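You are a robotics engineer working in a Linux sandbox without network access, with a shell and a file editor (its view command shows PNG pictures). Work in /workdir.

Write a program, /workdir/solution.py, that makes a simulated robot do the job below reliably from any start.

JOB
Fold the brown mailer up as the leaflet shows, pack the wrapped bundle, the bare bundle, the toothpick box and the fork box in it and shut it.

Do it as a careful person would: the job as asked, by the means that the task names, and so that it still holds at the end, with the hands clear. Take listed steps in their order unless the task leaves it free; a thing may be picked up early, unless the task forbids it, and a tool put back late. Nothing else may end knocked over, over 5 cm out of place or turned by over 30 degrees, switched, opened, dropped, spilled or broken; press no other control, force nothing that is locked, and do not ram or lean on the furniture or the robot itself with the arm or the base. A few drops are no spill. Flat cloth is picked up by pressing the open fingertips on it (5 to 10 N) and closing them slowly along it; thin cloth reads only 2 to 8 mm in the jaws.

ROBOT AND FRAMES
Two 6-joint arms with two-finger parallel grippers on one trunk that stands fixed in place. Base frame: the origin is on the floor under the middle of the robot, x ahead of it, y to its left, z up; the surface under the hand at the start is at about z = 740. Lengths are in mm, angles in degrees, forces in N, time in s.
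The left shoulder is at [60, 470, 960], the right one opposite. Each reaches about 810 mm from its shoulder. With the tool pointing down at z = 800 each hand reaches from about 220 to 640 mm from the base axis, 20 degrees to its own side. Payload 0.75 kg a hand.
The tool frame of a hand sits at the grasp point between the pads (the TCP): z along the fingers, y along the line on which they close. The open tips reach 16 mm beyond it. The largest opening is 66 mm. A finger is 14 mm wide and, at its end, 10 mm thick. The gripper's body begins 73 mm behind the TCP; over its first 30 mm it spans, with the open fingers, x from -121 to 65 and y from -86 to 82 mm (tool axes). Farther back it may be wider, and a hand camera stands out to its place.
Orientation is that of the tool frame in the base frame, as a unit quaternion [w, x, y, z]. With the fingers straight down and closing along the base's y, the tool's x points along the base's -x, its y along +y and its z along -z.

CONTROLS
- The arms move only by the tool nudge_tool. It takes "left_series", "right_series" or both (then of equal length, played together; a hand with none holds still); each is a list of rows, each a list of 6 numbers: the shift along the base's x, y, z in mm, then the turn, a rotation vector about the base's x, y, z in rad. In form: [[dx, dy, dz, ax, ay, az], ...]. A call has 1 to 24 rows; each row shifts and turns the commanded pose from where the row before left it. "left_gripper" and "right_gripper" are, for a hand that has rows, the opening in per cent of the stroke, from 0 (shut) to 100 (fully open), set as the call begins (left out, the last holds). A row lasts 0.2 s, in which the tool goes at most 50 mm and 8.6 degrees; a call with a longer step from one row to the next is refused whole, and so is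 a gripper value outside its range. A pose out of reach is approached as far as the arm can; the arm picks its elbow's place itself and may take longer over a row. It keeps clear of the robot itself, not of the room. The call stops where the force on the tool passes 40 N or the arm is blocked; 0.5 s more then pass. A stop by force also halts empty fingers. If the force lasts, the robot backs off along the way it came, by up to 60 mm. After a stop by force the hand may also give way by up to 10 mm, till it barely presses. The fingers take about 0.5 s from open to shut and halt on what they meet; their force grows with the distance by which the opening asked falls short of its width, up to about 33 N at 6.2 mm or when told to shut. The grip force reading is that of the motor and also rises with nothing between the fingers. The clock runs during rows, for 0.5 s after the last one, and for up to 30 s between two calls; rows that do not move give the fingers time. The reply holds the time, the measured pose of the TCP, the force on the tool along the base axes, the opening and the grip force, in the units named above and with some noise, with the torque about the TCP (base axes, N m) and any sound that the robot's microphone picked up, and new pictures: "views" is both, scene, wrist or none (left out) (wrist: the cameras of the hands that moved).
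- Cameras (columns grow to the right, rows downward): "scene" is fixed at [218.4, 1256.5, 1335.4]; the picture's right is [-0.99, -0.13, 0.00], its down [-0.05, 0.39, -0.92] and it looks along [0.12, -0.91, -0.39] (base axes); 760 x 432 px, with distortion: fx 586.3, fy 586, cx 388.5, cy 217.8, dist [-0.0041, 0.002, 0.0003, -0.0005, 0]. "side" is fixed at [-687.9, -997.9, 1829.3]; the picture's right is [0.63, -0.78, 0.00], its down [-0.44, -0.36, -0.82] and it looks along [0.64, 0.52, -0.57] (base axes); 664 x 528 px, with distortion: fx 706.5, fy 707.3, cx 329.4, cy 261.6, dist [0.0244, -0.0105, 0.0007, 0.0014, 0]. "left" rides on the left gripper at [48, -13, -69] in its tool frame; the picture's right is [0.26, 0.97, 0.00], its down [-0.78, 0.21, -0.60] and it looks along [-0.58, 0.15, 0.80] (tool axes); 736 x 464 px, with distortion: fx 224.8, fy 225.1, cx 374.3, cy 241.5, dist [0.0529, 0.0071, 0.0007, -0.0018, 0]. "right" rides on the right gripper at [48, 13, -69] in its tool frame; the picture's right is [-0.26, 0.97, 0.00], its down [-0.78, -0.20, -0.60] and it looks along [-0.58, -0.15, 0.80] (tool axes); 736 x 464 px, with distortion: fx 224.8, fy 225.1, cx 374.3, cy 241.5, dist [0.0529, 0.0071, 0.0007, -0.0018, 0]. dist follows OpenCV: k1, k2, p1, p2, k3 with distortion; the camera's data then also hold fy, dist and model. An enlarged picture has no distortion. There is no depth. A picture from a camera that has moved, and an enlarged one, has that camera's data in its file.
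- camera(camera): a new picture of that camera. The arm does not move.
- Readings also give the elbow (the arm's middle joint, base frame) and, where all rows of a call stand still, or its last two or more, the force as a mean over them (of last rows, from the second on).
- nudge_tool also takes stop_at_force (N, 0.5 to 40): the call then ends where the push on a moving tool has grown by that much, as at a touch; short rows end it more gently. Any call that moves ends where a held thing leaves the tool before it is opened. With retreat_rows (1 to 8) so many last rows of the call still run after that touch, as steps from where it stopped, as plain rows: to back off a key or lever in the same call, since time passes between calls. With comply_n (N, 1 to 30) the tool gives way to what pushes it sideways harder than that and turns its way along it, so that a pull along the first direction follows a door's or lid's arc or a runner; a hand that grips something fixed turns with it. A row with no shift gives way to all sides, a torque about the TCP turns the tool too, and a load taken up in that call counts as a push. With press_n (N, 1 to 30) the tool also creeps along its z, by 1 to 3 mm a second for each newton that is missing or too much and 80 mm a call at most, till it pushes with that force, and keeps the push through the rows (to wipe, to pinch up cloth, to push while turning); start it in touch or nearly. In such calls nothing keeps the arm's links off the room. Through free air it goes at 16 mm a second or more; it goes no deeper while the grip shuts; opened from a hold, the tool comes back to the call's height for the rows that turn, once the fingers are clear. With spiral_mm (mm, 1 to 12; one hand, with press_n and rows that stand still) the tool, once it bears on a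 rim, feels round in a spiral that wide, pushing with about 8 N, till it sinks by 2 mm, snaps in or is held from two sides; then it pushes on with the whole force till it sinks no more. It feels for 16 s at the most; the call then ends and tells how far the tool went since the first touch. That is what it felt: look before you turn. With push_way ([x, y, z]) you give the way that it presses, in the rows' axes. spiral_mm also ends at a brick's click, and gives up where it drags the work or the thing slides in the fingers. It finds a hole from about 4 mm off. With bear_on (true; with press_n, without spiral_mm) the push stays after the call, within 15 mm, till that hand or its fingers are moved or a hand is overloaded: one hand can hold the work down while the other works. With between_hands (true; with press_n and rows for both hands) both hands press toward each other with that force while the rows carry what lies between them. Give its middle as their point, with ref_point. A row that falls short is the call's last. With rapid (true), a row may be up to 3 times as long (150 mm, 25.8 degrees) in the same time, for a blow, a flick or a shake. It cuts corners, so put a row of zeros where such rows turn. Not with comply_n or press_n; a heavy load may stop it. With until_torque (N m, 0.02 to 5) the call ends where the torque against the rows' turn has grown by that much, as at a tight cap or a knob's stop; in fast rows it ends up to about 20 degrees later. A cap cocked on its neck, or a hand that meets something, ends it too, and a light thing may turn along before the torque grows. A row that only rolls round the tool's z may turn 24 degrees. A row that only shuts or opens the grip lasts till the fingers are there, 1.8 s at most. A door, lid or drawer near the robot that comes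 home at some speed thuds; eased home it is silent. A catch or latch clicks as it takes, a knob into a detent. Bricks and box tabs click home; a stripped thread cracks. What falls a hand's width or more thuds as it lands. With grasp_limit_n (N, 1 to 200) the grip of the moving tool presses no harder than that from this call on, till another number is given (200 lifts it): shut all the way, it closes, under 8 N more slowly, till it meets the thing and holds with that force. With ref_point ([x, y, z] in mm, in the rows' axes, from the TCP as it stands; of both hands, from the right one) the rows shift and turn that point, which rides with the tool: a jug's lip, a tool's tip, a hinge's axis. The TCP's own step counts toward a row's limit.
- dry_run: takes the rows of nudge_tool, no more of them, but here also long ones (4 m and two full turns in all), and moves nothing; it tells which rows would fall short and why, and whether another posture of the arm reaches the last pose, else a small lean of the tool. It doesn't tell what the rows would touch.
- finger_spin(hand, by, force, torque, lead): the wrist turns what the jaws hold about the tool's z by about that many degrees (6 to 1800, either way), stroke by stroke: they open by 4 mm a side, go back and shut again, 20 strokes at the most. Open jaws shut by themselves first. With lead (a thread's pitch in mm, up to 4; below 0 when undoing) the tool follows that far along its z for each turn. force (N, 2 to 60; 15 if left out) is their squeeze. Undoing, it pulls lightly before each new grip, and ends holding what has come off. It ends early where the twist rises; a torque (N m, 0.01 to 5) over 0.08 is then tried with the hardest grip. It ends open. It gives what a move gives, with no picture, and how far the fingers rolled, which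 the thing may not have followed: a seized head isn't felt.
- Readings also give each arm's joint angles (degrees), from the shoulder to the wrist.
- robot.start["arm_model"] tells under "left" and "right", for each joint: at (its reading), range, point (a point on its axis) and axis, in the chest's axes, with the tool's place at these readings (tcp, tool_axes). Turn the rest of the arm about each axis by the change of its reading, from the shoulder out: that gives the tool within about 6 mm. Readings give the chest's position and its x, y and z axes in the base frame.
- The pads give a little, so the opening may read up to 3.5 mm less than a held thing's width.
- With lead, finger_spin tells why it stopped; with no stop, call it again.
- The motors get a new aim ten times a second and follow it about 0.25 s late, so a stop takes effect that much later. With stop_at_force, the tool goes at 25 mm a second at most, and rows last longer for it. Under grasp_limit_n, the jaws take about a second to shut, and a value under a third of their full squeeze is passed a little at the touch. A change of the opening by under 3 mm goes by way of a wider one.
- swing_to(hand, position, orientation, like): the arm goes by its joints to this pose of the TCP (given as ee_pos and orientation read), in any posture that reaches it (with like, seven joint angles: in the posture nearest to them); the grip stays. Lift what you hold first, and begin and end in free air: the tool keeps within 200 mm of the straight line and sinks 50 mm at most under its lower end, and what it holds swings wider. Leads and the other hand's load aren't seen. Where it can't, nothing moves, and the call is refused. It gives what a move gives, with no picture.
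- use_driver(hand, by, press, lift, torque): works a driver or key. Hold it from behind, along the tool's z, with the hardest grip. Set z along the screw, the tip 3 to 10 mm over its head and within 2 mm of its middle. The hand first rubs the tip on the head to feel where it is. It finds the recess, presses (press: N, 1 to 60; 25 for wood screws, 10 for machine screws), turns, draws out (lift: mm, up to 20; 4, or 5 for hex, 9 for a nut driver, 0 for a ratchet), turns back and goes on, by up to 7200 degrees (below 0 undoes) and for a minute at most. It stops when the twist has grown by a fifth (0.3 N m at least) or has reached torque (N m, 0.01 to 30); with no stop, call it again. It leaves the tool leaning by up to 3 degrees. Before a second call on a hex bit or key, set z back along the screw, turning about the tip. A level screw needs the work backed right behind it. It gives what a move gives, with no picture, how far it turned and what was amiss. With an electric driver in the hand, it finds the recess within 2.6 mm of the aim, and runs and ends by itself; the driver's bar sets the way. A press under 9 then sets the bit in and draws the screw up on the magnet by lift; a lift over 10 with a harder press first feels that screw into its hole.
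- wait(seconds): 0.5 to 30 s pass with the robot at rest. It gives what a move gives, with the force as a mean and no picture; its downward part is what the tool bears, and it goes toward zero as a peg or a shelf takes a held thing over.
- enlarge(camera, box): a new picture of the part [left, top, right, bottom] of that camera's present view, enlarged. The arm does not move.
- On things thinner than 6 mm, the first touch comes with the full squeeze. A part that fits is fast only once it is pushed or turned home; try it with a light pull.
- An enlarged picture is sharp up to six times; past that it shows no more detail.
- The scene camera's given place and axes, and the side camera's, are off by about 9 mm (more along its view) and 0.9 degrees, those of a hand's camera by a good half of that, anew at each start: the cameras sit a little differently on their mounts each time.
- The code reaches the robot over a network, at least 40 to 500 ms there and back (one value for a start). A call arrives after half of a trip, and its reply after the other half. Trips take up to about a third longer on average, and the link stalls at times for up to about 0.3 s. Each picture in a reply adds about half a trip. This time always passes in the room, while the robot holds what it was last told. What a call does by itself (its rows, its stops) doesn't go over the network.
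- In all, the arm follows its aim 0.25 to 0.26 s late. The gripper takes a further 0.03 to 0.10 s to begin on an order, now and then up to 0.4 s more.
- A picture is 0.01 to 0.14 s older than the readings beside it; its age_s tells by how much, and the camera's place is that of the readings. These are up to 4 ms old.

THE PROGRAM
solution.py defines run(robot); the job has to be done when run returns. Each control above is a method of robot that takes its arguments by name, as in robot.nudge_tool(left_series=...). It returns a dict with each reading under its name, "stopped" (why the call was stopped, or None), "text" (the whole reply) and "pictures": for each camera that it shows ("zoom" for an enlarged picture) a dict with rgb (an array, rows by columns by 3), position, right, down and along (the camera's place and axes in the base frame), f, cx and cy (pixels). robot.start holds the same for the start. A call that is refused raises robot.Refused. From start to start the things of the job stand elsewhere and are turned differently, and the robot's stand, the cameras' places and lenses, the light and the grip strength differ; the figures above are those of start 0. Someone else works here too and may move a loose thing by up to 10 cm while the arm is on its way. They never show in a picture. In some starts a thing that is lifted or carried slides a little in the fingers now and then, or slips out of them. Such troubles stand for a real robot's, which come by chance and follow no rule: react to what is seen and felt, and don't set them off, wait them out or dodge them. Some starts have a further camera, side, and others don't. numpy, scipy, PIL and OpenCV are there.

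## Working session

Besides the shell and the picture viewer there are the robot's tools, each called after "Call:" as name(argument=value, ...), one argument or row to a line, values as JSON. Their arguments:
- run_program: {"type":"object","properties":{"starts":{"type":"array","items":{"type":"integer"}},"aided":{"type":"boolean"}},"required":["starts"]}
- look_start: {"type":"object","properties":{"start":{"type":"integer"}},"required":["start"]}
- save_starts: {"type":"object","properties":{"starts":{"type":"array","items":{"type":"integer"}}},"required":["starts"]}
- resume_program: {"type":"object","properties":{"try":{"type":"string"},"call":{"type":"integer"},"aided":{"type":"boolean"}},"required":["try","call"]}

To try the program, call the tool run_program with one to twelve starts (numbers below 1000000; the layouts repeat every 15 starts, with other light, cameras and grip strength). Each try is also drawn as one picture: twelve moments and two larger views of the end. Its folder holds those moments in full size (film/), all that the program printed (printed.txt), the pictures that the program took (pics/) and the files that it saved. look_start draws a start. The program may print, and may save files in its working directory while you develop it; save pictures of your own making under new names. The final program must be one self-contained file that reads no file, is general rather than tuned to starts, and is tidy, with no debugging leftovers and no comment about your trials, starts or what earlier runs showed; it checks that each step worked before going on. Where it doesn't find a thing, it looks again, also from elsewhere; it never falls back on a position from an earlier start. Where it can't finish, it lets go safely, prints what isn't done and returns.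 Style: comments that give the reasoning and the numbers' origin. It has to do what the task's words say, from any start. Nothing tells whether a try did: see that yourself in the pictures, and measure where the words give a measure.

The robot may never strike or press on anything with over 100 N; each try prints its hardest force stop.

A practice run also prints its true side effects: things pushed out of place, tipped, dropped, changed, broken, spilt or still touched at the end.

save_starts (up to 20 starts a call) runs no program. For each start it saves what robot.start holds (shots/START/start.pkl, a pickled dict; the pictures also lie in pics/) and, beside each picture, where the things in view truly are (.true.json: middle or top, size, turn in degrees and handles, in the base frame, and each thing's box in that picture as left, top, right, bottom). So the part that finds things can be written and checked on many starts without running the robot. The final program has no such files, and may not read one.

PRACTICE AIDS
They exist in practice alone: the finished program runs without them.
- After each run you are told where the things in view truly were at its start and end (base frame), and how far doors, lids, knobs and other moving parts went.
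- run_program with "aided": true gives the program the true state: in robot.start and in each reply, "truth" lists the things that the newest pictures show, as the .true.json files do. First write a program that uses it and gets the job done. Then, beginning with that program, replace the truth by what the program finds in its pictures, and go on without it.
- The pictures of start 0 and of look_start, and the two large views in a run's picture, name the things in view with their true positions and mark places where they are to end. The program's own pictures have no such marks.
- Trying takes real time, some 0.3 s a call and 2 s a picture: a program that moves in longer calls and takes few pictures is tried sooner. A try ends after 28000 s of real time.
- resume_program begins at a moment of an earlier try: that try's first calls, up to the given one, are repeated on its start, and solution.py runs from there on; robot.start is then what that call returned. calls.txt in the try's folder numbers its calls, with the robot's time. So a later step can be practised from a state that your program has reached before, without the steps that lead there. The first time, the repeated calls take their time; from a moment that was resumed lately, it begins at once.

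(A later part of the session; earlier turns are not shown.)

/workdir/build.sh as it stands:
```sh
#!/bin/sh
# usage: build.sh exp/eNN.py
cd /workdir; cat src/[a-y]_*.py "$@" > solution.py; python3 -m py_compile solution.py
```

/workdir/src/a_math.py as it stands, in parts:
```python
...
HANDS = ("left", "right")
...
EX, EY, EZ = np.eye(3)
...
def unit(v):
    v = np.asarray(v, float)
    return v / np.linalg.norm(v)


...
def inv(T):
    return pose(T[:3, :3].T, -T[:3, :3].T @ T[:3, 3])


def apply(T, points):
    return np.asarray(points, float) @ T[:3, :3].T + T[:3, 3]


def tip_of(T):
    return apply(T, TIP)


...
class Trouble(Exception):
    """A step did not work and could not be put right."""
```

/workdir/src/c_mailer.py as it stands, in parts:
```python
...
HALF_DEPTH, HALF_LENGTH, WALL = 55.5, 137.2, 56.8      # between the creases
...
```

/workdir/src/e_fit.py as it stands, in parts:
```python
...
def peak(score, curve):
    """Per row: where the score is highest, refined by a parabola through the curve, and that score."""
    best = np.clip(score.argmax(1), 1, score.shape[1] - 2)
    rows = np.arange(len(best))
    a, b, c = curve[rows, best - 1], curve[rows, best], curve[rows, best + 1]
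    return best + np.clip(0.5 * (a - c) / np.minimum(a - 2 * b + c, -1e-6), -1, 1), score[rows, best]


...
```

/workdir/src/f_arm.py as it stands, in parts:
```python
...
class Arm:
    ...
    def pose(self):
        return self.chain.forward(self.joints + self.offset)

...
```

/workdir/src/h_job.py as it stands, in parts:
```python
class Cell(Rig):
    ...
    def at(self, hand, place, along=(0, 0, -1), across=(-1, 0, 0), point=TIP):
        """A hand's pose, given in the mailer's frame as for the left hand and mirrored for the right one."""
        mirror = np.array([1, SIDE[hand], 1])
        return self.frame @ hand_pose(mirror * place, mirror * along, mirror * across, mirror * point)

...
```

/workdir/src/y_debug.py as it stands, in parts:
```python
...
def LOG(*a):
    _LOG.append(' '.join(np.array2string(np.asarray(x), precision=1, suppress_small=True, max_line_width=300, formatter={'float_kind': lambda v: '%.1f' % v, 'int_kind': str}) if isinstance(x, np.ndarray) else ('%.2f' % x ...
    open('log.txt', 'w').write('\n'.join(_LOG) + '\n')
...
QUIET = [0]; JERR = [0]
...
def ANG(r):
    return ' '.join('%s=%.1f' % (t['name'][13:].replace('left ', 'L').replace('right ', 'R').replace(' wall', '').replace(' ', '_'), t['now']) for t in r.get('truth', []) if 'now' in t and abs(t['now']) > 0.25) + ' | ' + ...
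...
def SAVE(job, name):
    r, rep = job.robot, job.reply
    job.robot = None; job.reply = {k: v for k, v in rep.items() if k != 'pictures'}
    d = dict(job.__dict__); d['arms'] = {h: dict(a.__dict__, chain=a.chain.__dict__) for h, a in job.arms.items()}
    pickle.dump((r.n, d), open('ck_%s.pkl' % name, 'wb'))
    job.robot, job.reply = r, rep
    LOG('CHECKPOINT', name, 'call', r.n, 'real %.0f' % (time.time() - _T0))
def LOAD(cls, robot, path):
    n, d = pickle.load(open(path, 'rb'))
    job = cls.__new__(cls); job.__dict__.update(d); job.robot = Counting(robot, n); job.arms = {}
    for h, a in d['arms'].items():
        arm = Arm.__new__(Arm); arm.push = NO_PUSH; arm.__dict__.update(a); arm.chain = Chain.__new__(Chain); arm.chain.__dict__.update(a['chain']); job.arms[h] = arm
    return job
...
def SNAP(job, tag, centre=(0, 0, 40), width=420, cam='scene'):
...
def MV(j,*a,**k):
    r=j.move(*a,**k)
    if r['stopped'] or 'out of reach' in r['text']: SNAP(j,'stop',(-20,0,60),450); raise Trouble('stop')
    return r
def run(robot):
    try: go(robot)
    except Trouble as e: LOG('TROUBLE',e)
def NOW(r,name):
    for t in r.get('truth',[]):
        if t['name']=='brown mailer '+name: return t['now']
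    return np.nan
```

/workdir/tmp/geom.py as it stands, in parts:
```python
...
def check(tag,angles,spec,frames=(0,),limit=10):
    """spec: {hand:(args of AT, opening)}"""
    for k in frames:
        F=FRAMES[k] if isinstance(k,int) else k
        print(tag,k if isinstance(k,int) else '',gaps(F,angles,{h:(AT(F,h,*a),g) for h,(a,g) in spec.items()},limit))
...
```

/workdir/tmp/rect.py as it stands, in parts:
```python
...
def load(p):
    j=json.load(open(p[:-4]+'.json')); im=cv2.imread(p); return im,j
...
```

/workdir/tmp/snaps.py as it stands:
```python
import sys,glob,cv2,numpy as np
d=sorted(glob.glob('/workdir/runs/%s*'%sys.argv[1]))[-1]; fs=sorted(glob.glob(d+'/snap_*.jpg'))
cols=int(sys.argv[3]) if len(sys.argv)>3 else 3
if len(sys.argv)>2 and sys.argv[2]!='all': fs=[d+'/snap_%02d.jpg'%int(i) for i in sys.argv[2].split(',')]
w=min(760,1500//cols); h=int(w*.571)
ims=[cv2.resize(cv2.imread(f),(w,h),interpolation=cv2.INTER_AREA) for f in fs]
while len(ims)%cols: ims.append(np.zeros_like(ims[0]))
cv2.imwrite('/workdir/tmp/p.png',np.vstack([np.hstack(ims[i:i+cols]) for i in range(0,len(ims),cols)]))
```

```bash
cd /workdir; sed -i 's|^GIVE = .*|GIVE = 1 / np.array([2.4, 4.6, 4.0, 0.9, 1.4, 0.3])       # degrees per N m from outside|' src/f_arm.py
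cat > exp/e15.py <<'E'


def go(robot):
    j=LOAD(Cell,robot,'/workdir/runs/007_start4/ck_survey.pkl'); QUIET[0]=1
    X,Y,Z=j.frame[:3,:3].T; R=j.arms['right']
    hold=lambda z:j.at('left',(92,35,z))
    mv=lambda *a,**k:MV(j,*a,**k)
    H=lambda n:(hold(3),-15*Z-n*X)
    mv({'right':j.at('right',(-120,100,90),(0,0,-1),(1,0,0))},grip={'right':0})
    mv({'left':hold(30)},grip={'left':0},free=['left'])
    mv({'left':[hold(3),H(0)]},speed=20)
    P=lambda x,z,lean=0,up=0:j.at('right',(x,35,z+2),(np.tan(np.radians(lean)),0,-1),(1,0,0),(7,0,16-up))
    def arc(a,n,t=0,up=0):
        c,s=np.cos(np.radians(a)),np.sin(np.radians(a))
        return P(HALF_DEPTH-167.5*c,167.5*s,min(a,30)*0.8,up),n*X+t*Z
    def note(tag):
        r=j.reply; p=apply(inv(j.frame),tip_of(R.pose)); rad=unit((tip_of(R.pose)-R.chain.shoulder)*[1,1,0])
        LOG(tag,'e%.1f'%((tip_of(R.pose)-tip_of(R.goal))@X),'Ft %.1f'%(R.force@np.cross(rad,EZ)),'b %.1f f %.1f'%(NOW(r,'back wall'),NOW(r,'front wall')),ANG(r).split('|')[1])
    mv({'right':P(-120,60),'left':H(0)},grip={'right':0},free=['right'])
    N=6
    for k in range(5):
        mv({'right':P(-120,5),'left':H(0)},speed=40,free=['right'])
        mv({'right':[P(-118,0),(P(-118,0),-3*Z),(P(-112,0),-2*Z)],'left':H(0)},speed=15)
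        mv({'right':arc(0,N,-1),'left':H(N*.6)},speed=10)
        r=mv({'right':[arc(A,N,min(A/6,2)) for A in (2,4,6,8,10)],'left':H(N*.6)},speed=25); note('try')
        if NOW(r,'back wall')>6: break
        mv({'right':[arc(10,0)[0],P(-125,40)],'left':H(0)},speed=40)
    mv({'right':[arc(a,N,2) for a in (15,20,25,30)],'left':H(N*.6)},speed=40); note(30)
    for a in (25,20,16,12,8,4):
        mv({'right':arc(a,N,1),'left':H(N*.6)},speed=40); note(a)
        if a==16: mv({'right':[arc(a,0,0)],'left':H(0)},speed=40); note('let'); break
    mv({'right':P(-130,30,10),'left':H(0)},speed=40); note('off'); a0=NOW(j.reply,'back wall'); SAVE(j,'30')
    for top in (45,60):
        T=arc(a0,0,0,8)[0]
        mv({'right':[pose(p=-12*X)@T,T,arc(a0,4,0,8)],'left':[H(0),H(0),H(2)]},speed=40); note('grab')
        for A in np.array_split(np.arange(a0+4,top+1,4)[:-1].tolist()+[top],4):
            mv({'right':[arc(a,N if a<25 else 3,2,8) for a in A],'left':H(2)},speed=40); note('up %d'%A[-1])
        j.reply=j.robot.wait(seconds=10); note('held')
        for a in np.arange(top-5,0,-5):
            mv({'right':arc(a,2,1,8),'left':H(1)},speed=40); note('down %d'%a)
            if a<top-22: break
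        mv({'right':pose(p=-15*X-5*Z)@R.goal,'left':H(0)},speed=25); note('off'); a0=NOW(j.reply,'back wall')
    SNAP(j,'end',(0,0,100),550); SAVE(j,'60')
E
./build.sh exp/e15.py
```

```text
(no output)
```

Call:
resume_program(
  try="007_start4",
  call=6,
  aided=true,
)

```text
start 4: the program ran to its end; ended at 96 s after 38 calls; force stops 0; side effects: sample box back is still touched; picture: runs/027_start4/film.png
truly, at the start (base frame, mm): brown mailer middle [379.0, 57.0, 741.0], turned -99.0 degrees; wrapped bundle middle [453.0, 365.0, 750.0], turned -85.0 degrees; brown mailer inside top [383.0, 56.0, 743.0], turned -99.0 degrees; bare bundle middle [526.0, -305.0, 750.0], turned -96.0 degrees; toothpick box middle [355.0, 471.0, 750.0], turned -35.0 degrees; fork box middle [414.0, -402.0, 750.0], turned -6.0 degrees; brown mailer right wall top middle [347.0, -138.0, 741.0], turned to 0.0 degrees (shut 90.0, open 0.0); brown mailer right inner wall middle [342.0, -169.0, 741.0], turned to 0.0 degrees (shut 90.0, open 0.0); brown mailer right outer wall middle [352.0, -107.0, 741.0], turned to 0.0 degrees (shut 90.0, open 0.0); brown mailer left front ear middle [323.0, 226.0, 741.0], turned to -0.0 degrees (shut 90.0, open 0.0); brown mailer left outer wall middle [406.0, 221.0, 741.0], turned to 0.0 degrees (shut 90.0, open 0.0); brown mailer right front ear middle [272.0, -86.0, 741.0], turned to -0.0 degrees (shut 90.0, open 0.0); brown mailer left wall top middle [411.0, 252.0, 741.0], turned to 0.0 degrees (shut 90.0, open 0.0); brown mailer left inner wall middle [416.0, 283.0, 741.0], turned to 0.0 degrees (shut 90.0, open 0.0); brown mailer right back ear middle [435.0, -113.0, 741.0], turned to 0.0 degrees (shut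 90.0, open 0.0); brown mailer left back ear middle [486.0, 200.0, 741.0], turned to 0.0 degrees (shut 90.0, open 0.0)
truly, at the end (base frame, mm): brown mailer middle [381.0, 52.0, 741.0], turned -97.0 degrees; wrapped bundle middle [453.0, 365.0, 750.0], turned -85.0 degrees; brown mailer inside top [385.0, 52.0, 743.0], turned -97.0 degrees; bare bundle middle [526.0, -305.0, 750.0], turned -96.0 degrees; toothpick box middle [355.0, 471.0, 750.0], turned -35.0 degrees; fork box middle [414.0, -402.0, 750.0], turned -6.0 degrees; brown mailer back wall middle [465.0, 42.0, 741.0], turned to -0.0 degrees (shut 90.0, open 0.0); brown mailer front wall middle [298.0, 63.0, 742.0], turned to 0.1 degrees (shut 90.0, open 0.0); brown mailer lid middle [546.0, 31.0, 741.0], turned to 0.0 degrees (shut 90.0, open 0.0); brown mailer left back ear middle [484.0, 199.0, 742.0], turned to 0.1 degrees (shut 90.0, open 0.0); brown mailer left lid wing middle [566.0, 176.0, 742.0], turned to 0.1 degrees (shut 90.0, open 0.0); brown mailer right front ear middle [279.0, -94.0, 742.0], turned to -0.0 degrees (shut 90.0, open 0.0); brown mailer left outer wall middle [403.0, 217.0, 742.0], turned to 0.2 degrees (shut 90.0, open 0.0); brown mailer tuck flap middle [625.0, 21.0, 742.0], turned to -0.0 degrees (shut 90.0, open 0.0); brown mailer left wall top middle [407.0, 249.0, 742.0], turned to -0.0 degrees (shut 90.0, open 0.0); brown mailer left front ear middle [320.0, 220.0, 742.0], turned to -0.0 degrees (shut 90.0, open 0.0)
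truly, parts that move: brown mailer right wall top turns from 90 (shut) to 0 (open) degrees: 0 at the start, 0 to 0 on the way, -0 at the end; brown mailer right inner wall turns from 90 (shut) to 0 (open) degrees: 0 at the start, 0 to 0 on the way, 0 at the end; brown mailer right outer wall turns from 90 (shut) to 0 (open) degrees: 0 at the start, 0 to 0.2 on the way, 0.2 at the end; brown mailer left front ear turns from 90 (shut) to 0 (open) degrees: -0 at the start, -0 to -0 on the way, -0 at the end; brown mailer left outer wall turns from 90 (shut) to 0 (open) degrees: 0 at the start, 0 to 0.2 on the way, 0.2 at the end; brown mailer right front ear turns from 90 (shut) to 0 (open) degrees: -0 at the start, -0 to -0 on the way, -0 at the end; brown mailer left wall top turns from 90 (shut) to 0 (open) degrees: 0 at the start, 0 to 0 on the way, -0 at the end; brown mailer left inner wall turns from 90 (shut) to 0 (open) degrees: 0 at the start, 0 to 0 on the way, 0 at the end
```

```bash
cd /workdir; cat runs/027*/log.txt;  python3 tmp/snaps.py 027 all 2
```

```text
try e17.3 Ft -0.5 b -0.0 f 0.1  381,55,742/-9/0
try e17.3 Ft -2.1 b 0.1 f 0.1  382,54,742/-8/0
try e18.0 Ft -0.4 b 0.0 f 0.1  381,54,742/-8/0
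try e18.2 Ft -1.5 b -0.0 f 0.2  381,53,741/-8/0
try e18.7 Ft -1.0 b -0.0 f 0.2  381,52,741/-7/0
30 e18.4 Ft -3.4 b -0.0 f 0.1  381,52,741/-7/0
25 e18.1 Ft -1.2 b -0.0 f 0.1  381,52,741/-7/0
20 e18.0 Ft 1.5 b -0.0 f 0.1  381,52,741/-7/0
16 e18.6 Ft 1.4 b -0.0 f 0.1  381,52,741/-7/0
let e4.2 Ft 2.1 b -0.0 f 0.1  381,52,741/-7/0
off e1.5 Ft -0.6 b -0.0 f 0.1  381,52,741/-7/0
CHECKPOINT 30 call 42 real 84
  #43 t=96.0 R [-129.7 -31.2 2.0] err [-10.7 3.8 8.0] F [-12 -21 12] L [90.7 35.2 2.7] err [-1.3 0.2 -0.3] F [5 -4 19]  | 381,52,742/-7/0 right hand out of reach, approached as far as the arm can: row 10 (row 10: the arm would meet the robot's body; short by 6.0 mm and 0.0 degrees)
SNAP 1 stop  | 381,52,741/-7/0
TROUBLE stop
```

```bash
cd /workdir; python3 - <<'E'
p='exp/e15.py'; s=open(p).read()
a=s.index("    N=6\n"); b=s.index("    mv({'right':[arc(a,N,2) for a in (15,20,25,30)]")
s=s[:a]+'''    N=6
    def pre(a,n,t=0):
        c,s=np.cos(np.radians(a)),np.sin(np.radians(a))
        return P(HALF_DEPTH-167.5*c,167.5*s,-8),n*X+t*Z
    for k in range(3):
        mv({'right':P(-120,5,-8),'left':H(0)},speed=40,free=['right'])
        mv({'right':[P(-118,0,-8),(P(-118,0,-8),-3*Z),(P(-112,0,-8),-2*Z)],'left':H(0)},speed=15)
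        mv({'right':pre(0,N,-1),'left':H(N*.6)},speed=10); note('butt')
        mv({'right':[pre(A,N,0) for A in (1,2,3,4,5)],'left':H(N*.6)},speed=10); note('pre')
        mv({'right':pre(2,N),'left':H(N*.6)},speed=15); note('low')
        mv({'right':[pre(2,0),P(-118,6)],'left':H(0)},speed=15); note('let')
        mv({'right':[P(-118,0),(P(-118,0),-3*Z),(P(-112,0),-2*Z)],'left':H(0)},speed=15)
        mv({'right':arc(0,N,-1),'left':H(N*.6)},speed=10); note('butt')
        r=mv({'right':[arc(A,N,min(A/6,1)) for A in (2,4,6,8,10)],'left':H(N*.6)},speed=15); note('try')
        if NOW(r,'back wall')>6: break
        mv({'right':[arc(10,0)[0],P(-125,40)],'left':H(0)},speed=40)
    else: raise Trouble('no lift')
'''+s[b:]
s=s.replace("a0=NOW(j.reply,'back wall'); SAVE(j,'30')","a0=NOW(j.reply,'back wall'); SAVE(j,'30')\n    if a0<4: raise Trouble('flat')")
open(p,'w').write(s)
E
./build.sh exp/e15.py
```

```text
(no output)
```

Call:
resume_program(
  try="007_start4",
  call=6,
  aided=true,
)

```text
start 4: the program ran to its end; ended at 117 s after 45 calls; force stops 0; side effects: sample box back is still touched; picture: runs/028_start4/film.png
truly, at the start (base frame, mm): brown mailer middle [379.0, 57.0, 741.0], turned -99.0 degrees; wrapped bundle middle [453.0, 365.0, 750.0], turned -85.0 degrees; brown mailer inside top [383.0, 56.0, 743.0], turned -99.0 degrees; bare bundle middle [526.0, -305.0, 750.0], turned -96.0 degrees; toothpick box middle [355.0, 471.0, 750.0], turned -35.0 degrees; fork box middle [414.0, -402.0, 750.0], turned -6.0 degrees; brown mailer right wall top middle [347.0, -138.0, 741.0], turned to 0.0 degrees (shut 90.0, open 0.0); brown mailer right inner wall middle [342.0, -169.0, 741.0], turned to 0.0 degrees (shut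 90.0, open 0.0); brown mailer right outer wall middle [352.0, -107.0, 741.0], turned to 0.0 degrees (shut 90.0, open 0.0); brown mailer left front ear middle [323.0, 226.0, 741.0], turned to -0.0 degrees (shut 90.0, open 0.0); brown mailer left outer wall middle [406.0, 221.0, 741.0], turned to 0.0 degrees (shut 90.0, open 0.0); brown mailer right front ear middle [272.0, -86.0, 741.0], turned to -0.0 degrees (shut 90.0, open 0.0); brown mailer left wall top middle [411.0, 252.0, 741.0], turned to 0.0 degrees (shut 90.0, open 0.0); brown mailer left inner wall middle [416.0, 283.0, 741.0], turned to 0.0 degrees (shut 90.0, open 0.0); brown mailer right back ear middle [435.0, -113.0, 741.0], turned to 0.0 degrees (shut 90.0, open 0.0); brown mailer left back ear middle [486.0, 200.0, 741.0], turned to 0.0 degrees (shut 90.0, open 0.0)
truly, at the end (base frame, mm): brown mailer middle [388.0, 54.0, 771.0], turned -99.0 degrees; wrapped bundle middle [453.0, 365.0, 750.0], turned -85.0 degrees; brown mailer inside top [392.0, 54.0, 770.0], turned -99.0 degrees; bare bundle middle [526.0, -305.0, 750.0], turned -96.0 degrees; toothpick box middle [355.0, 471.0, 750.0], turned -35.0 degrees; fork box middle [414.0, -402.0, 750.0], turned -6.0 degrees; brown mailer back wall middle [463.0, 43.0, 742.0], turned to 31.2 degrees (shut 90.0, open 0.0); brown mailer front wall middle [317.0, 65.0, 815.0], turned to 1.4 degrees (shut 90.0, open 0.0); brown mailer lid middle [544.0, 31.0, 742.0], turned to 0.5 degrees (shut 90.0, open 0.0); brown mailer left back ear middle [485.0, 200.0, 742.0], turned to 0.1 degrees (shut 90.0, open 0.0); brown mailer right front ear middle [295.0, -92.0, 815.0], turned to -0.0 degrees (shut 90.0, open 0.0); brown mailer left lid wing middle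 [567.0, 176.0, 742.0], turned to 0.2 degrees (shut 90.0, open 0.0); brown mailer left outer wall middle [413.0, 219.0, 771.0], turned to 1.3 degrees (shut 90.0, open 0.0); brown mailer tuck flap middle [622.0, 19.0, 742.0], turned to -0.0 degrees (shut 90.0, open 0.0); brown mailer left wall top middle [418.0, 250.0, 772.0], turned to -0.0 degrees (shut 90.0, open 0.0); brown mailer right outer wall middle [363.0, -110.0, 771.0], turned to 1.1 degrees (shut 90.0, open 0.0)
truly, parts that move: brown mailer right wall top turns from 90 (shut) to 0 (open) degrees: 0 at the start, 0 to 0 on the way, -0 at the end; brown mailer right inner wall turns from 90 (shut) to 0 (open) degrees: 0 at the start, 0 to 0 on the way, 0 at the end; brown mailer right outer wall turns from 90 (shut) to 0 (open) degrees: 0 at the start, 0 to 1.2 on the way, 1.1 at the end; brown mailer left front ear turns from 90 (shut) to 0 (open) degrees: -0 at the start, -0 to -0 on the way, -0 at the end; brown mailer left outer wall turns from 90 (shut) to 0 (open) degrees: 0 at the start, 0 to 1.5 on the way, 1.3 at the end; brown mailer right front ear turns from 90 (shut) to 0 (open) degrees: -0 at the start, -0 to -0 on the way, -0 at the end; brown mailer left wall top turns from 90 (shut) to 0 (open) degrees: 0 at the start, 0 to 0 on the way, -0 at the end; brown mailer left inner wall turns from 90 (shut) to 0 (open) degrees: 0 at the start, 0 to 0 on the way, 0 at the end
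```

```bash
cd /workdir; cat runs/028*/log.txt;  python3 tmp/snaps.py 028 all 2
```

```text
butt e-0.7 Ft -8.0 b 0.0 f -0.0  379,57,742/-9/0
pre e-0.5 Ft -8.9 b 4.0 f 1.1  379,57,745/-9/4
low e-0.9 Ft -8.0 b 1.6 f 1.2  379,57,743/-9/2
let e0.3 Ft -0.6 b 0.3 f 1.2  379,57,742/-9/0
butt e-0.7 Ft -7.7 b 0.3 f 1.2  379,57,742/-9/0
try e1.2 Ft -8.5 b 8.9 f 2.6  381,56,750/-9/9
30 e8.4 Ft -5.3 b 30.8 f 5.1  388,55,771/-9/31
25 e9.4 Ft -2.2 b 26.4 f 4.7  386,55,767/-9/27
20 e10.0 Ft -1.6 b 22.9 f 4.4  384,55,764/-9/23
16 e10.5 Ft -1.8 b 20.9 f 3.8  383,55,762/-9/21
let e2.9 Ft 1.3 b 16.7 f 2.7  382,55,758/-9/17
off e0.3 Ft -0.2 b 9.5 f 1.2  380,56,751/-9/10
CHECKPOINT 30 call 26 real 52
grab e0.8 Ft -3.7 b 9.6 f 1.2  380,56,751/-9/10
up 21 e7.7 Ft -7.1 b 24.2 f 2.7  385,55,765/-9/25
up 29 e4.9 Ft -3.3 b 29.1 f 3.6  387,55,769/-9/30
up 37 e5.1 Ft -2.8 b 37.1 f 4.2  391,54,776/-9/38
up 45 e5.9 Ft -1.8 b 44.8 f 4.2  396,53,781/-9/45
held e5.9 Ft -1.8 b 46.2 f 4.2  397,53,782/-9/47
down 40 e3.3 Ft -2.3 b 39.4 f 3.9  392,54,777/-9/40
down 35 e3.9 Ft -1.4 b 34.8 f 3.3  390,54,774/-9/35
down 30 e4.7 Ft -1.0 b 30.4 f 2.6  387,54,770/-9/31
down 25 e5.3 Ft -2.1 b 26.3 f 1.9  385,55,767/-9/27
down 20 e6.0 Ft 1.0 b 22.3 f 1.4  384,55,763/-9/23
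off e0.4 Ft 0.2 b 22.0 f 1.4  384,55,763/-9/22
grab e6.7 Ft 1.2 b 24.7 f 1.4  385,55,765/-9/25
up 34 e7.2 Ft -0.8 b 35.9 f 1.4  390,54,775/-9/36
up 42 e6.3 Ft -2.9 b 43.0 f 2.4  395,53,780/-9/43
up 50 e5.9 Ft -1.8 b 50.6 f 3.2  400,53,785/-9/51
up 60 e5.9 Ft 1.4 b 60.8 f 3.3  408,51,790/-9/61
held e5.9 Ft 1.4 b 61.4 f 3.3  408,51,791/-9/62
down 55 e4.2 Ft -4.7 b 54.8 f 3.1  403,52,787/-9/55
down 50 e4.6 Ft -4.9 b 49.7 f 3.0  399,53,784/-9/50
down 45 e5.1 Ft 0.8 b 45.5 f 2.9  396,53,782/-9/46
down 40 e5.5 Ft -1.6 b 40.6 f 2.3  393,54,778/-9/41
down 35 e6.0 Ft -0.6 b 36.1 f 1.9  390,54,775/-9/36
off e0.8 Ft -0.5 b 31.3 f 1.4  388,54,771/-9/32
SNAP 1 end back=31.3 front=1.4 lid=0.5 Louter=1.3 Router=1.1 | 388,54,771/-9/32
CHECKPOINT 60 call 51 real 115
```

```bash
cd /workdir
cat > exp/e16.py <<'E'


def go(robot):
    j=LOAD(Cell,robot,'/workdir/runs/007_start4/ck_survey.pkl'); QUIET[0]=1
    X,Y,Z=j.frame[:3,:3].T; L=j.arms['left']
    hold=lambda z:j.at('right',(0,100,z),(0,-0.3,-1),(0,1,0),(7,0,16))
    mv=lambda *a,**k:MV(j,*a,**k)
    H=lambda n:(hold(3),-15*Z+n*Y)
    P=lambda y,z,lean=0,up=0:j.at('left',(0,y,z),(0,-np.tan(np.radians(lean)),-1),(0,-1,0),(7,0,16-up))
    mv({'right':hold(60),'left':P(262,60)},grip={'right':0,'left':0},free=HANDS)
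    mv({'right':[hold(10),hold(3),H(0)]},speed=30)
    def arc(a,n,t=0,up=0,lean=None,r=118):
        c,s=np.cos(np.radians(a)),np.sin(np.radians(a))
        return P(HALF_LENGTH+r*c,r*s,(min(a,20)*0.8 if a<60 else 0) if lean is None else lean,up),-n*Y+t*Z
    def note(tag):
        r=j.reply; A=[NOW(r,'left '+n) for n in ('outer wall','wall top','inner wall')]
        LOG(tag,'e%.1f'%((tip_of(L.pose)-tip_of(L.goal))@-Y),'z%.1f'%(tip_of(L.pose)[2]-740),np.array(A),ANG(r).split('|')[1]); return A[0]
    N=5
    for k in range(3):
        mv({'left':P(262,5,-8),'right':H(0)},speed=40,free=['left'])
        mv({'left':[P(260,0,-8),(P(260,0,-8),-3*Z),(P(255,0,-8),-2*Z)],'right':H(0)},speed=15)
        mv({'left':arc(0,N,-1,0,-8),'right':H(N*.6)},speed=10); note('butt')
        mv({'left':[arc(A,N,0,0,-8) for A in (1,2,3,4,5,6)],'right':H(N*.6)},speed=10); note('pre')
        mv({'left':[arc(3,N,0,0,-8),arc(3,0,0,0,-8),P(261,6)],'right':H(0)},speed=15); note('let')
        mv({'left':[P(260,0),(P(260,0),-3*Z),(P(255,0),-2*Z)],'right':H(0)},speed=15)
        mv({'left':arc(0,N,-1),'right':H(N*.6)},speed=10)
        mv({'left':[arc(A,N,min(A/6,1)) for A in (2,4,6,8,10)],'right':H(N*.6)},speed=15)
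        if note('try')>5: break
        mv({'left':[arc(10,0)[0],P(265,40)],'right':H(0)},speed=40)
    else: raise Trouble('no lift')
    mv({'left':[arc(a,N,1) for a in (20,30,40,50)],'right':H(N*.6)},speed=40); note(50)
    mv({'left':[arc(60,2,0,5,10),arc(70,2,0,15,5),arc(80,2,0,20)],'right':H(1)},speed=40); note(80)
    SAVE(j,'80')
    def way(a): return arc(a,0,0,20)[0] if a<=80 else P(HALF_LENGTH+98*np.cos(np.radians(a)),98*np.sin(np.radians(a)))
    at=80
    for top,hold_s in ((100,0),(100,60),(125,0),(150,0),(150,60),(175,0)):
        mv({'left':[way(a) for a in np.linspace(at,top,8)],'right':H(1)},speed=80); m=note('top %d'%top)
        for k in range(hold_s//30): j.reply=j.robot.wait(seconds=30); m=note('held')
        if top==150 and not hold_s: SNAP(j,'150',(0,100,60),550)
        at=max(35,top*0.6-20)
        mv({'left':[way(a) for a in np.linspace(top,at,8)],'right':H(0)},speed=80); note('rest')
    j.reply=j.robot.wait(seconds=30); note('later')
    SNAP(j,'end',(0,100,60),550)
E
./build.sh exp/e16.py; cat > tmp/t20.py <<'E'
exec(open('/workdir/tmp/geom.py').read())
for a in (0,90,150,175):
    r=118 if a<90 else 98
    check(a,{'left outer':a},{'left':(((0,137+r*np.cos(np.radians(a)),r*np.sin(np.radians(a))),(0,0,-1),(0,-1,0),(7,0,16)),0),'right':(((0,100,3),(0,-.3,-1),(0,1,0),(7,0,16)),0)},(4,))
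E
python3 tmp/t20.py
```

```text
0 4 L: fing+/left inner 0, fing-/left inner 0 | R: 
90 4 L: fing+/left inner 0, fing-/left inner 0 | R: 
150 4 L: fing+/left inner 0, fing-/left inner 0 | R:  | hands cube/d405 13
175 4 L: fing+/left inner 0, fing-/left inner 0 | R:  | hands cube/d405 20
```

```bash
cd /workdir; sed -i "s|(0,100,z),(0,-0.3,-1)|(0,122,z),(0,-0.4,-1)|" exp/e16.py; ./build.sh exp/e16.py
```

```text
(no output)
```

Call:
resume_program(
  try="007_start4",
  call=6,
  aided=true,
)

```text
start 4: the program ran to its end; ended at 259 s after 31 calls; force stops 0; side effects: sample box is still touched; picture: runs/029_start4/film.png
truly, at the start (base frame, mm): brown mailer middle [379.0, 57.0, 741.0], turned -99.0 degrees; wrapped bundle middle [453.0, 365.0, 750.0], turned -85.0 degrees; brown mailer inside top [383.0, 56.0, 743.0], turned -99.0 degrees; bare bundle middle [526.0, -305.0, 750.0], turned -96.0 degrees; toothpick box middle [355.0, 471.0, 750.0], turned -35.0 degrees; fork box middle [414.0, -402.0, 750.0], turned -6.0 degrees; brown mailer right wall top middle [347.0, -138.0, 741.0], turned to 0.0 degrees (shut 90.0, open 0.0); brown mailer right inner wall middle [342.0, -169.0, 741.0], turned to 0.0 degrees (shut 90.0, open 0.0); brown mailer right outer wall middle [352.0, -107.0, 741.0], turned to 0.0 degrees (shut 90.0, open 0.0); brown mailer left front ear middle [323.0, 226.0, 741.0], turned to -0.0 degrees (shut 90.0, open 0.0); brown mailer left outer wall middle [406.0, 221.0, 741.0], turned to 0.0 degrees (shut 90.0, open 0.0); brown mailer right front ear middle [272.0, -86.0, 741.0], turned to -0.0 degrees (shut 90.0, open 0.0); brown mailer left wall top middle [411.0, 252.0, 741.0], turned to 0.0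 degrees (shut 90.0, open 0.0); brown mailer left inner wall middle [416.0, 283.0, 741.0], turned to 0.0 degrees (shut 90.0, open 0.0); brown mailer right back ear middle [435.0, -113.0, 741.0], turned to 0.0 degrees (shut 90.0, open 0.0); brown mailer left back ear middle [486.0, 200.0, 741.0], turned to 0.0 degrees (shut 90.0, open 0.0)
truly, at the end (base frame, mm): brown mailer middle [380.0, 56.0, 741.0], turned -100.0 degrees; wrapped bundle middle [522.0, 399.0, 750.0], turned -84.0 degrees; brown mailer inside top [384.0, 55.0, 743.0], turned -100.0 degrees; bare bundle middle [526.0, -305.0, 750.0], turned -96.0 degrees; toothpick box middle [355.0, 471.0, 750.0], turned -35.0 degrees; fork box middle [414.0, -402.0, 750.0], turned -6.0 degrees; brown mailer left inner wall middle [402.0, 182.0, 830.0], turned to 1.5 degrees (shut 90.0, open 0.0); brown mailer right outer wall middle [352.0, -108.0, 742.0], turned to 0.0 degrees (shut 90.0, open 0.0); brown mailer left wall top middle [404.0, 195.0, 801.0], turned to 29.9 degrees (shut 90.0, open 0.0); brown mailer right wall top middle [346.0, -139.0, 742.0], turned to -0.0 degrees (shut 90.0, open 0.0); brown mailer left outer wall middle [404.0, 194.0, 770.0], turned to 84.6 degrees (shut 90.0, open 0.0); brown mailer right back ear middle [435.0, -114.0, 742.0], turned to 0.0 degrees (shut 90.0, open 0.0); brown mailer right front ear middle [272.0, -86.0, 742.0], turned to 0.0 degrees (shut 90.0, open 0.0); brown mailer right inner wall middle [341.0, -170.0, 742.0], turned to -0.0 degrees (shut 90.0, open 0.0); brown mailer left front ear middle [326.0, 226.0, 742.0], turned to -0.0 degrees (shut 90.0, open 0.0); brown mailer left back ear middle [489.0, 198.0, 742.0], turned to 0.0 degrees (shut 90.0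, open 0.0)
truly, parts that move: brown mailer right wall top turns from 90 (shut) to 0 (open) degrees: 0 at the start, 0 to 0 on the way, -0 at the end; brown mailer right inner wall turns from 90 (shut) to 0 (open) degrees: 0 at the start, 0 to 0 on the way, -0 at the end; brown mailer right outer wall turns from 90 (shut) to 0 (open) degrees: 0 at the start, 0 to 0 on the way, 0 at the end; brown mailer left front ear turns from 90 (shut) to 0 (open) degrees: -0 at the start, -0 to -0 on the way, -0 at the end; brown mailer left outer wall turns from 90 (shut) to 0 (open) degrees: 0 at the start, 0 to 141.2 on the way, 84.6 at the end; brown mailer right front ear turns from 90 (shut) to 0 (open) degrees: -0 at the start, -0 to -0 on the way, 0 at the end; brown mailer left wall top turns from 90 (shut) to 0 (open) degrees: 0 at the start, 0 to 61.5 on the way, 29.9 at the end; brown mailer left inner wall turns from 90 (shut) to 0 (open) degrees: 0 at the start, 0 to 12.3 on the way, 1.5 at the end
```

```bash
cd /workdir; cat runs/029*/log.txt;  python3 tmp/snaps.py 029 all 2
```

```text
butt e-0.7 z0.8 [0.0 0.0 0.0]  379,57,741/-9/0
pre e-0.2 z14.2 [1.9 4.8 4.5]  380,57,741/-10/0
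let e1.1 z6.6 [0.8 1.3 1.4]  380,56,741/-10/0
try e2.0 z21.1 [5.7 7.8 7.3]  380,56,741/-10/0
50 e7.9 z90.0 [45.2 9.8 8.9]  380,56,742/-10/0
80 e3.1 z98.3 [75.1 7.4 6.6]  380,56,741/-10/0
CHECKPOINT 80 call 18 real 50
top 100 e-0.9 z97.5 [95.4 6.6 5.7]  380,56,741/-10/0
rest e1.1 z55.3 [45.9 1.4 1.4]  380,56,741/-10/0
top 100 e-2.3 z96.7 [96.9 3.4 2.9]  380,56,741/-10/0
held e-2.3 z96.7 [98.5 3.4 2.9]  380,56,741/-10/0
held e-2.3 z96.7 [98.6 3.4 2.9]  380,56,741/-10/0
rest e0.4 z54.8 [56.1 1.4 1.4]  380,56,741/-10/0
top 125 e-1.5 z82.1 [122.6 3.1 2.3]  380,56,741/-10/0
rest e-0.1 z77.1 [63.0 1.4 1.4]  380,56,741/-10/0
top 150 e-2.3 z50.9 [141.0 12.7 10.1]  380,56,741/-10/0
SNAP 1 150 Linner=10.2 Lwall_top=12.8 Louter=141.0 | 380,56,741/-10/0
rest e0.3 z91.9 [74.0 1.5 1.5]  380,56,741/-10/0
top 150 e-2.0 z51.4 [141.0 12.2 9.8]  380,56,741/-10/0
held e-2.0 z51.4 [141.2 14.1 11.5]  380,56,741/-10/0
held e-2.0 z51.4 [141.0 15.6 12.3]  380,56,741/-10/0
rest e-0.8 z91.1 [83.9 4.6 1.5]  380,56,741/-10/0
top 175 e2.2 z15.1 [140.5 61.5 10.2]  380,56,741/-10/0
rest e-0.2 z98.0 [84.6 29.9 1.5]  380,56,741/-10/0
later e-0.2 z98.0 [84.6 29.9 1.5]  380,56,741/-10/0
SNAP 2 end Linner=1.5 Lwall_top=29.9 Louter=84.6 | 380,56,741/-10/0
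```

```bash
cd /workdir
python3 -c "
import json
for t in json.load(open('/workdir/shots/4/pics/000_scene.true.json'))['things'][6:8]: print(t)"; python3 tmp/snaps.py 029 all 2
```

```text
{'name': 'brown mailer right wall top', 'centre': [347.0, -138.0, 741.0], 'moves': 'turns', 'axis': [-0.99, 0.16, 0.0], 'pivot': [348.0, -135.0, 741.0], 'now': 0.0, 'shut_open': [90.0, 0.0], 'box': [268, 260, 335, 266]}
{'name': 'brown mailer right inner wall', 'centre': [342.0, -169.0, 741.0], 'handles': [[339.0, -189.0, 741.0]], 'moves': 'turns', 'axis': [-0.99, 0.16, 0.0], 'pivot': [346.0, -142.0, 741.0], 'now': 0.0, 'shut_open': [90.0, 0.0], 'box': [267, 261, 335, 286]}
```

View /workdir/tmp/p.png

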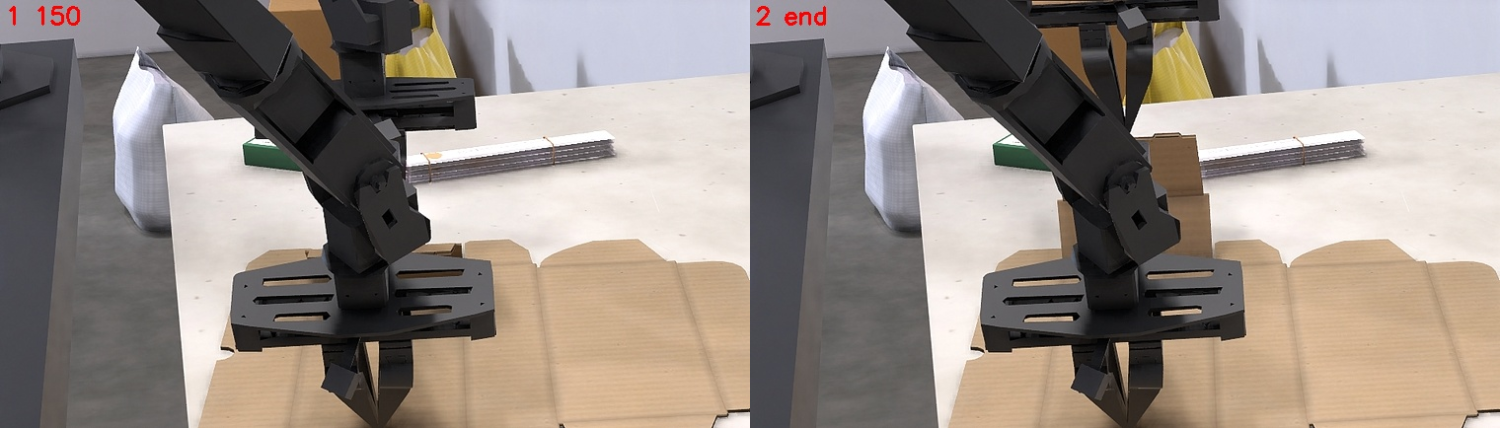

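```bash
cd /workdir; ls; ls src exp tmp | head -100; wc -l src/*.py
```

```text
__pycache__
build.sh
exp
pics
runs
shots
solution.py
src
start0
tmp
exp:
e01.py
e02.py
e03.py
e04.py
e05.py
e06.py
e07.py
e08.py
e09.py
e10.py
e11.py
e12.py
e13.py
e14.py
e15.py
e16.py

src:
a_math.py
b_kin.py
c_mailer.py
d_view.py
e_fit.py
f_arm.py
g_calib.py
h_job.py
y_debug.py

tmp:
cams.pkl
chk.py
geo.py
geom.py
kp.py
m_scene.png
mont.py
p.png
plot.py
rect.png
rect.py
snaps.py
t1.py
t10.py
t11.py
t12.py
t13.py
t14.py
t15.py
t16.py
t17.py
t18.py
t19.py
t2.py
t20.py
t3.py
t4.py
t5.py
t6.py
t7.py
t8.py
t9.py
util.py
   95 src/a_math.py
   65 src/b_kin.py
   98 src/c_mailer.py
   62 src/d_view.py
  198 src/e_fit.py
  141 src/f_arm.py
   45 src/g_calib.py
   43 src/h_job.py
   80 src/y_debug.py
  827 total
```

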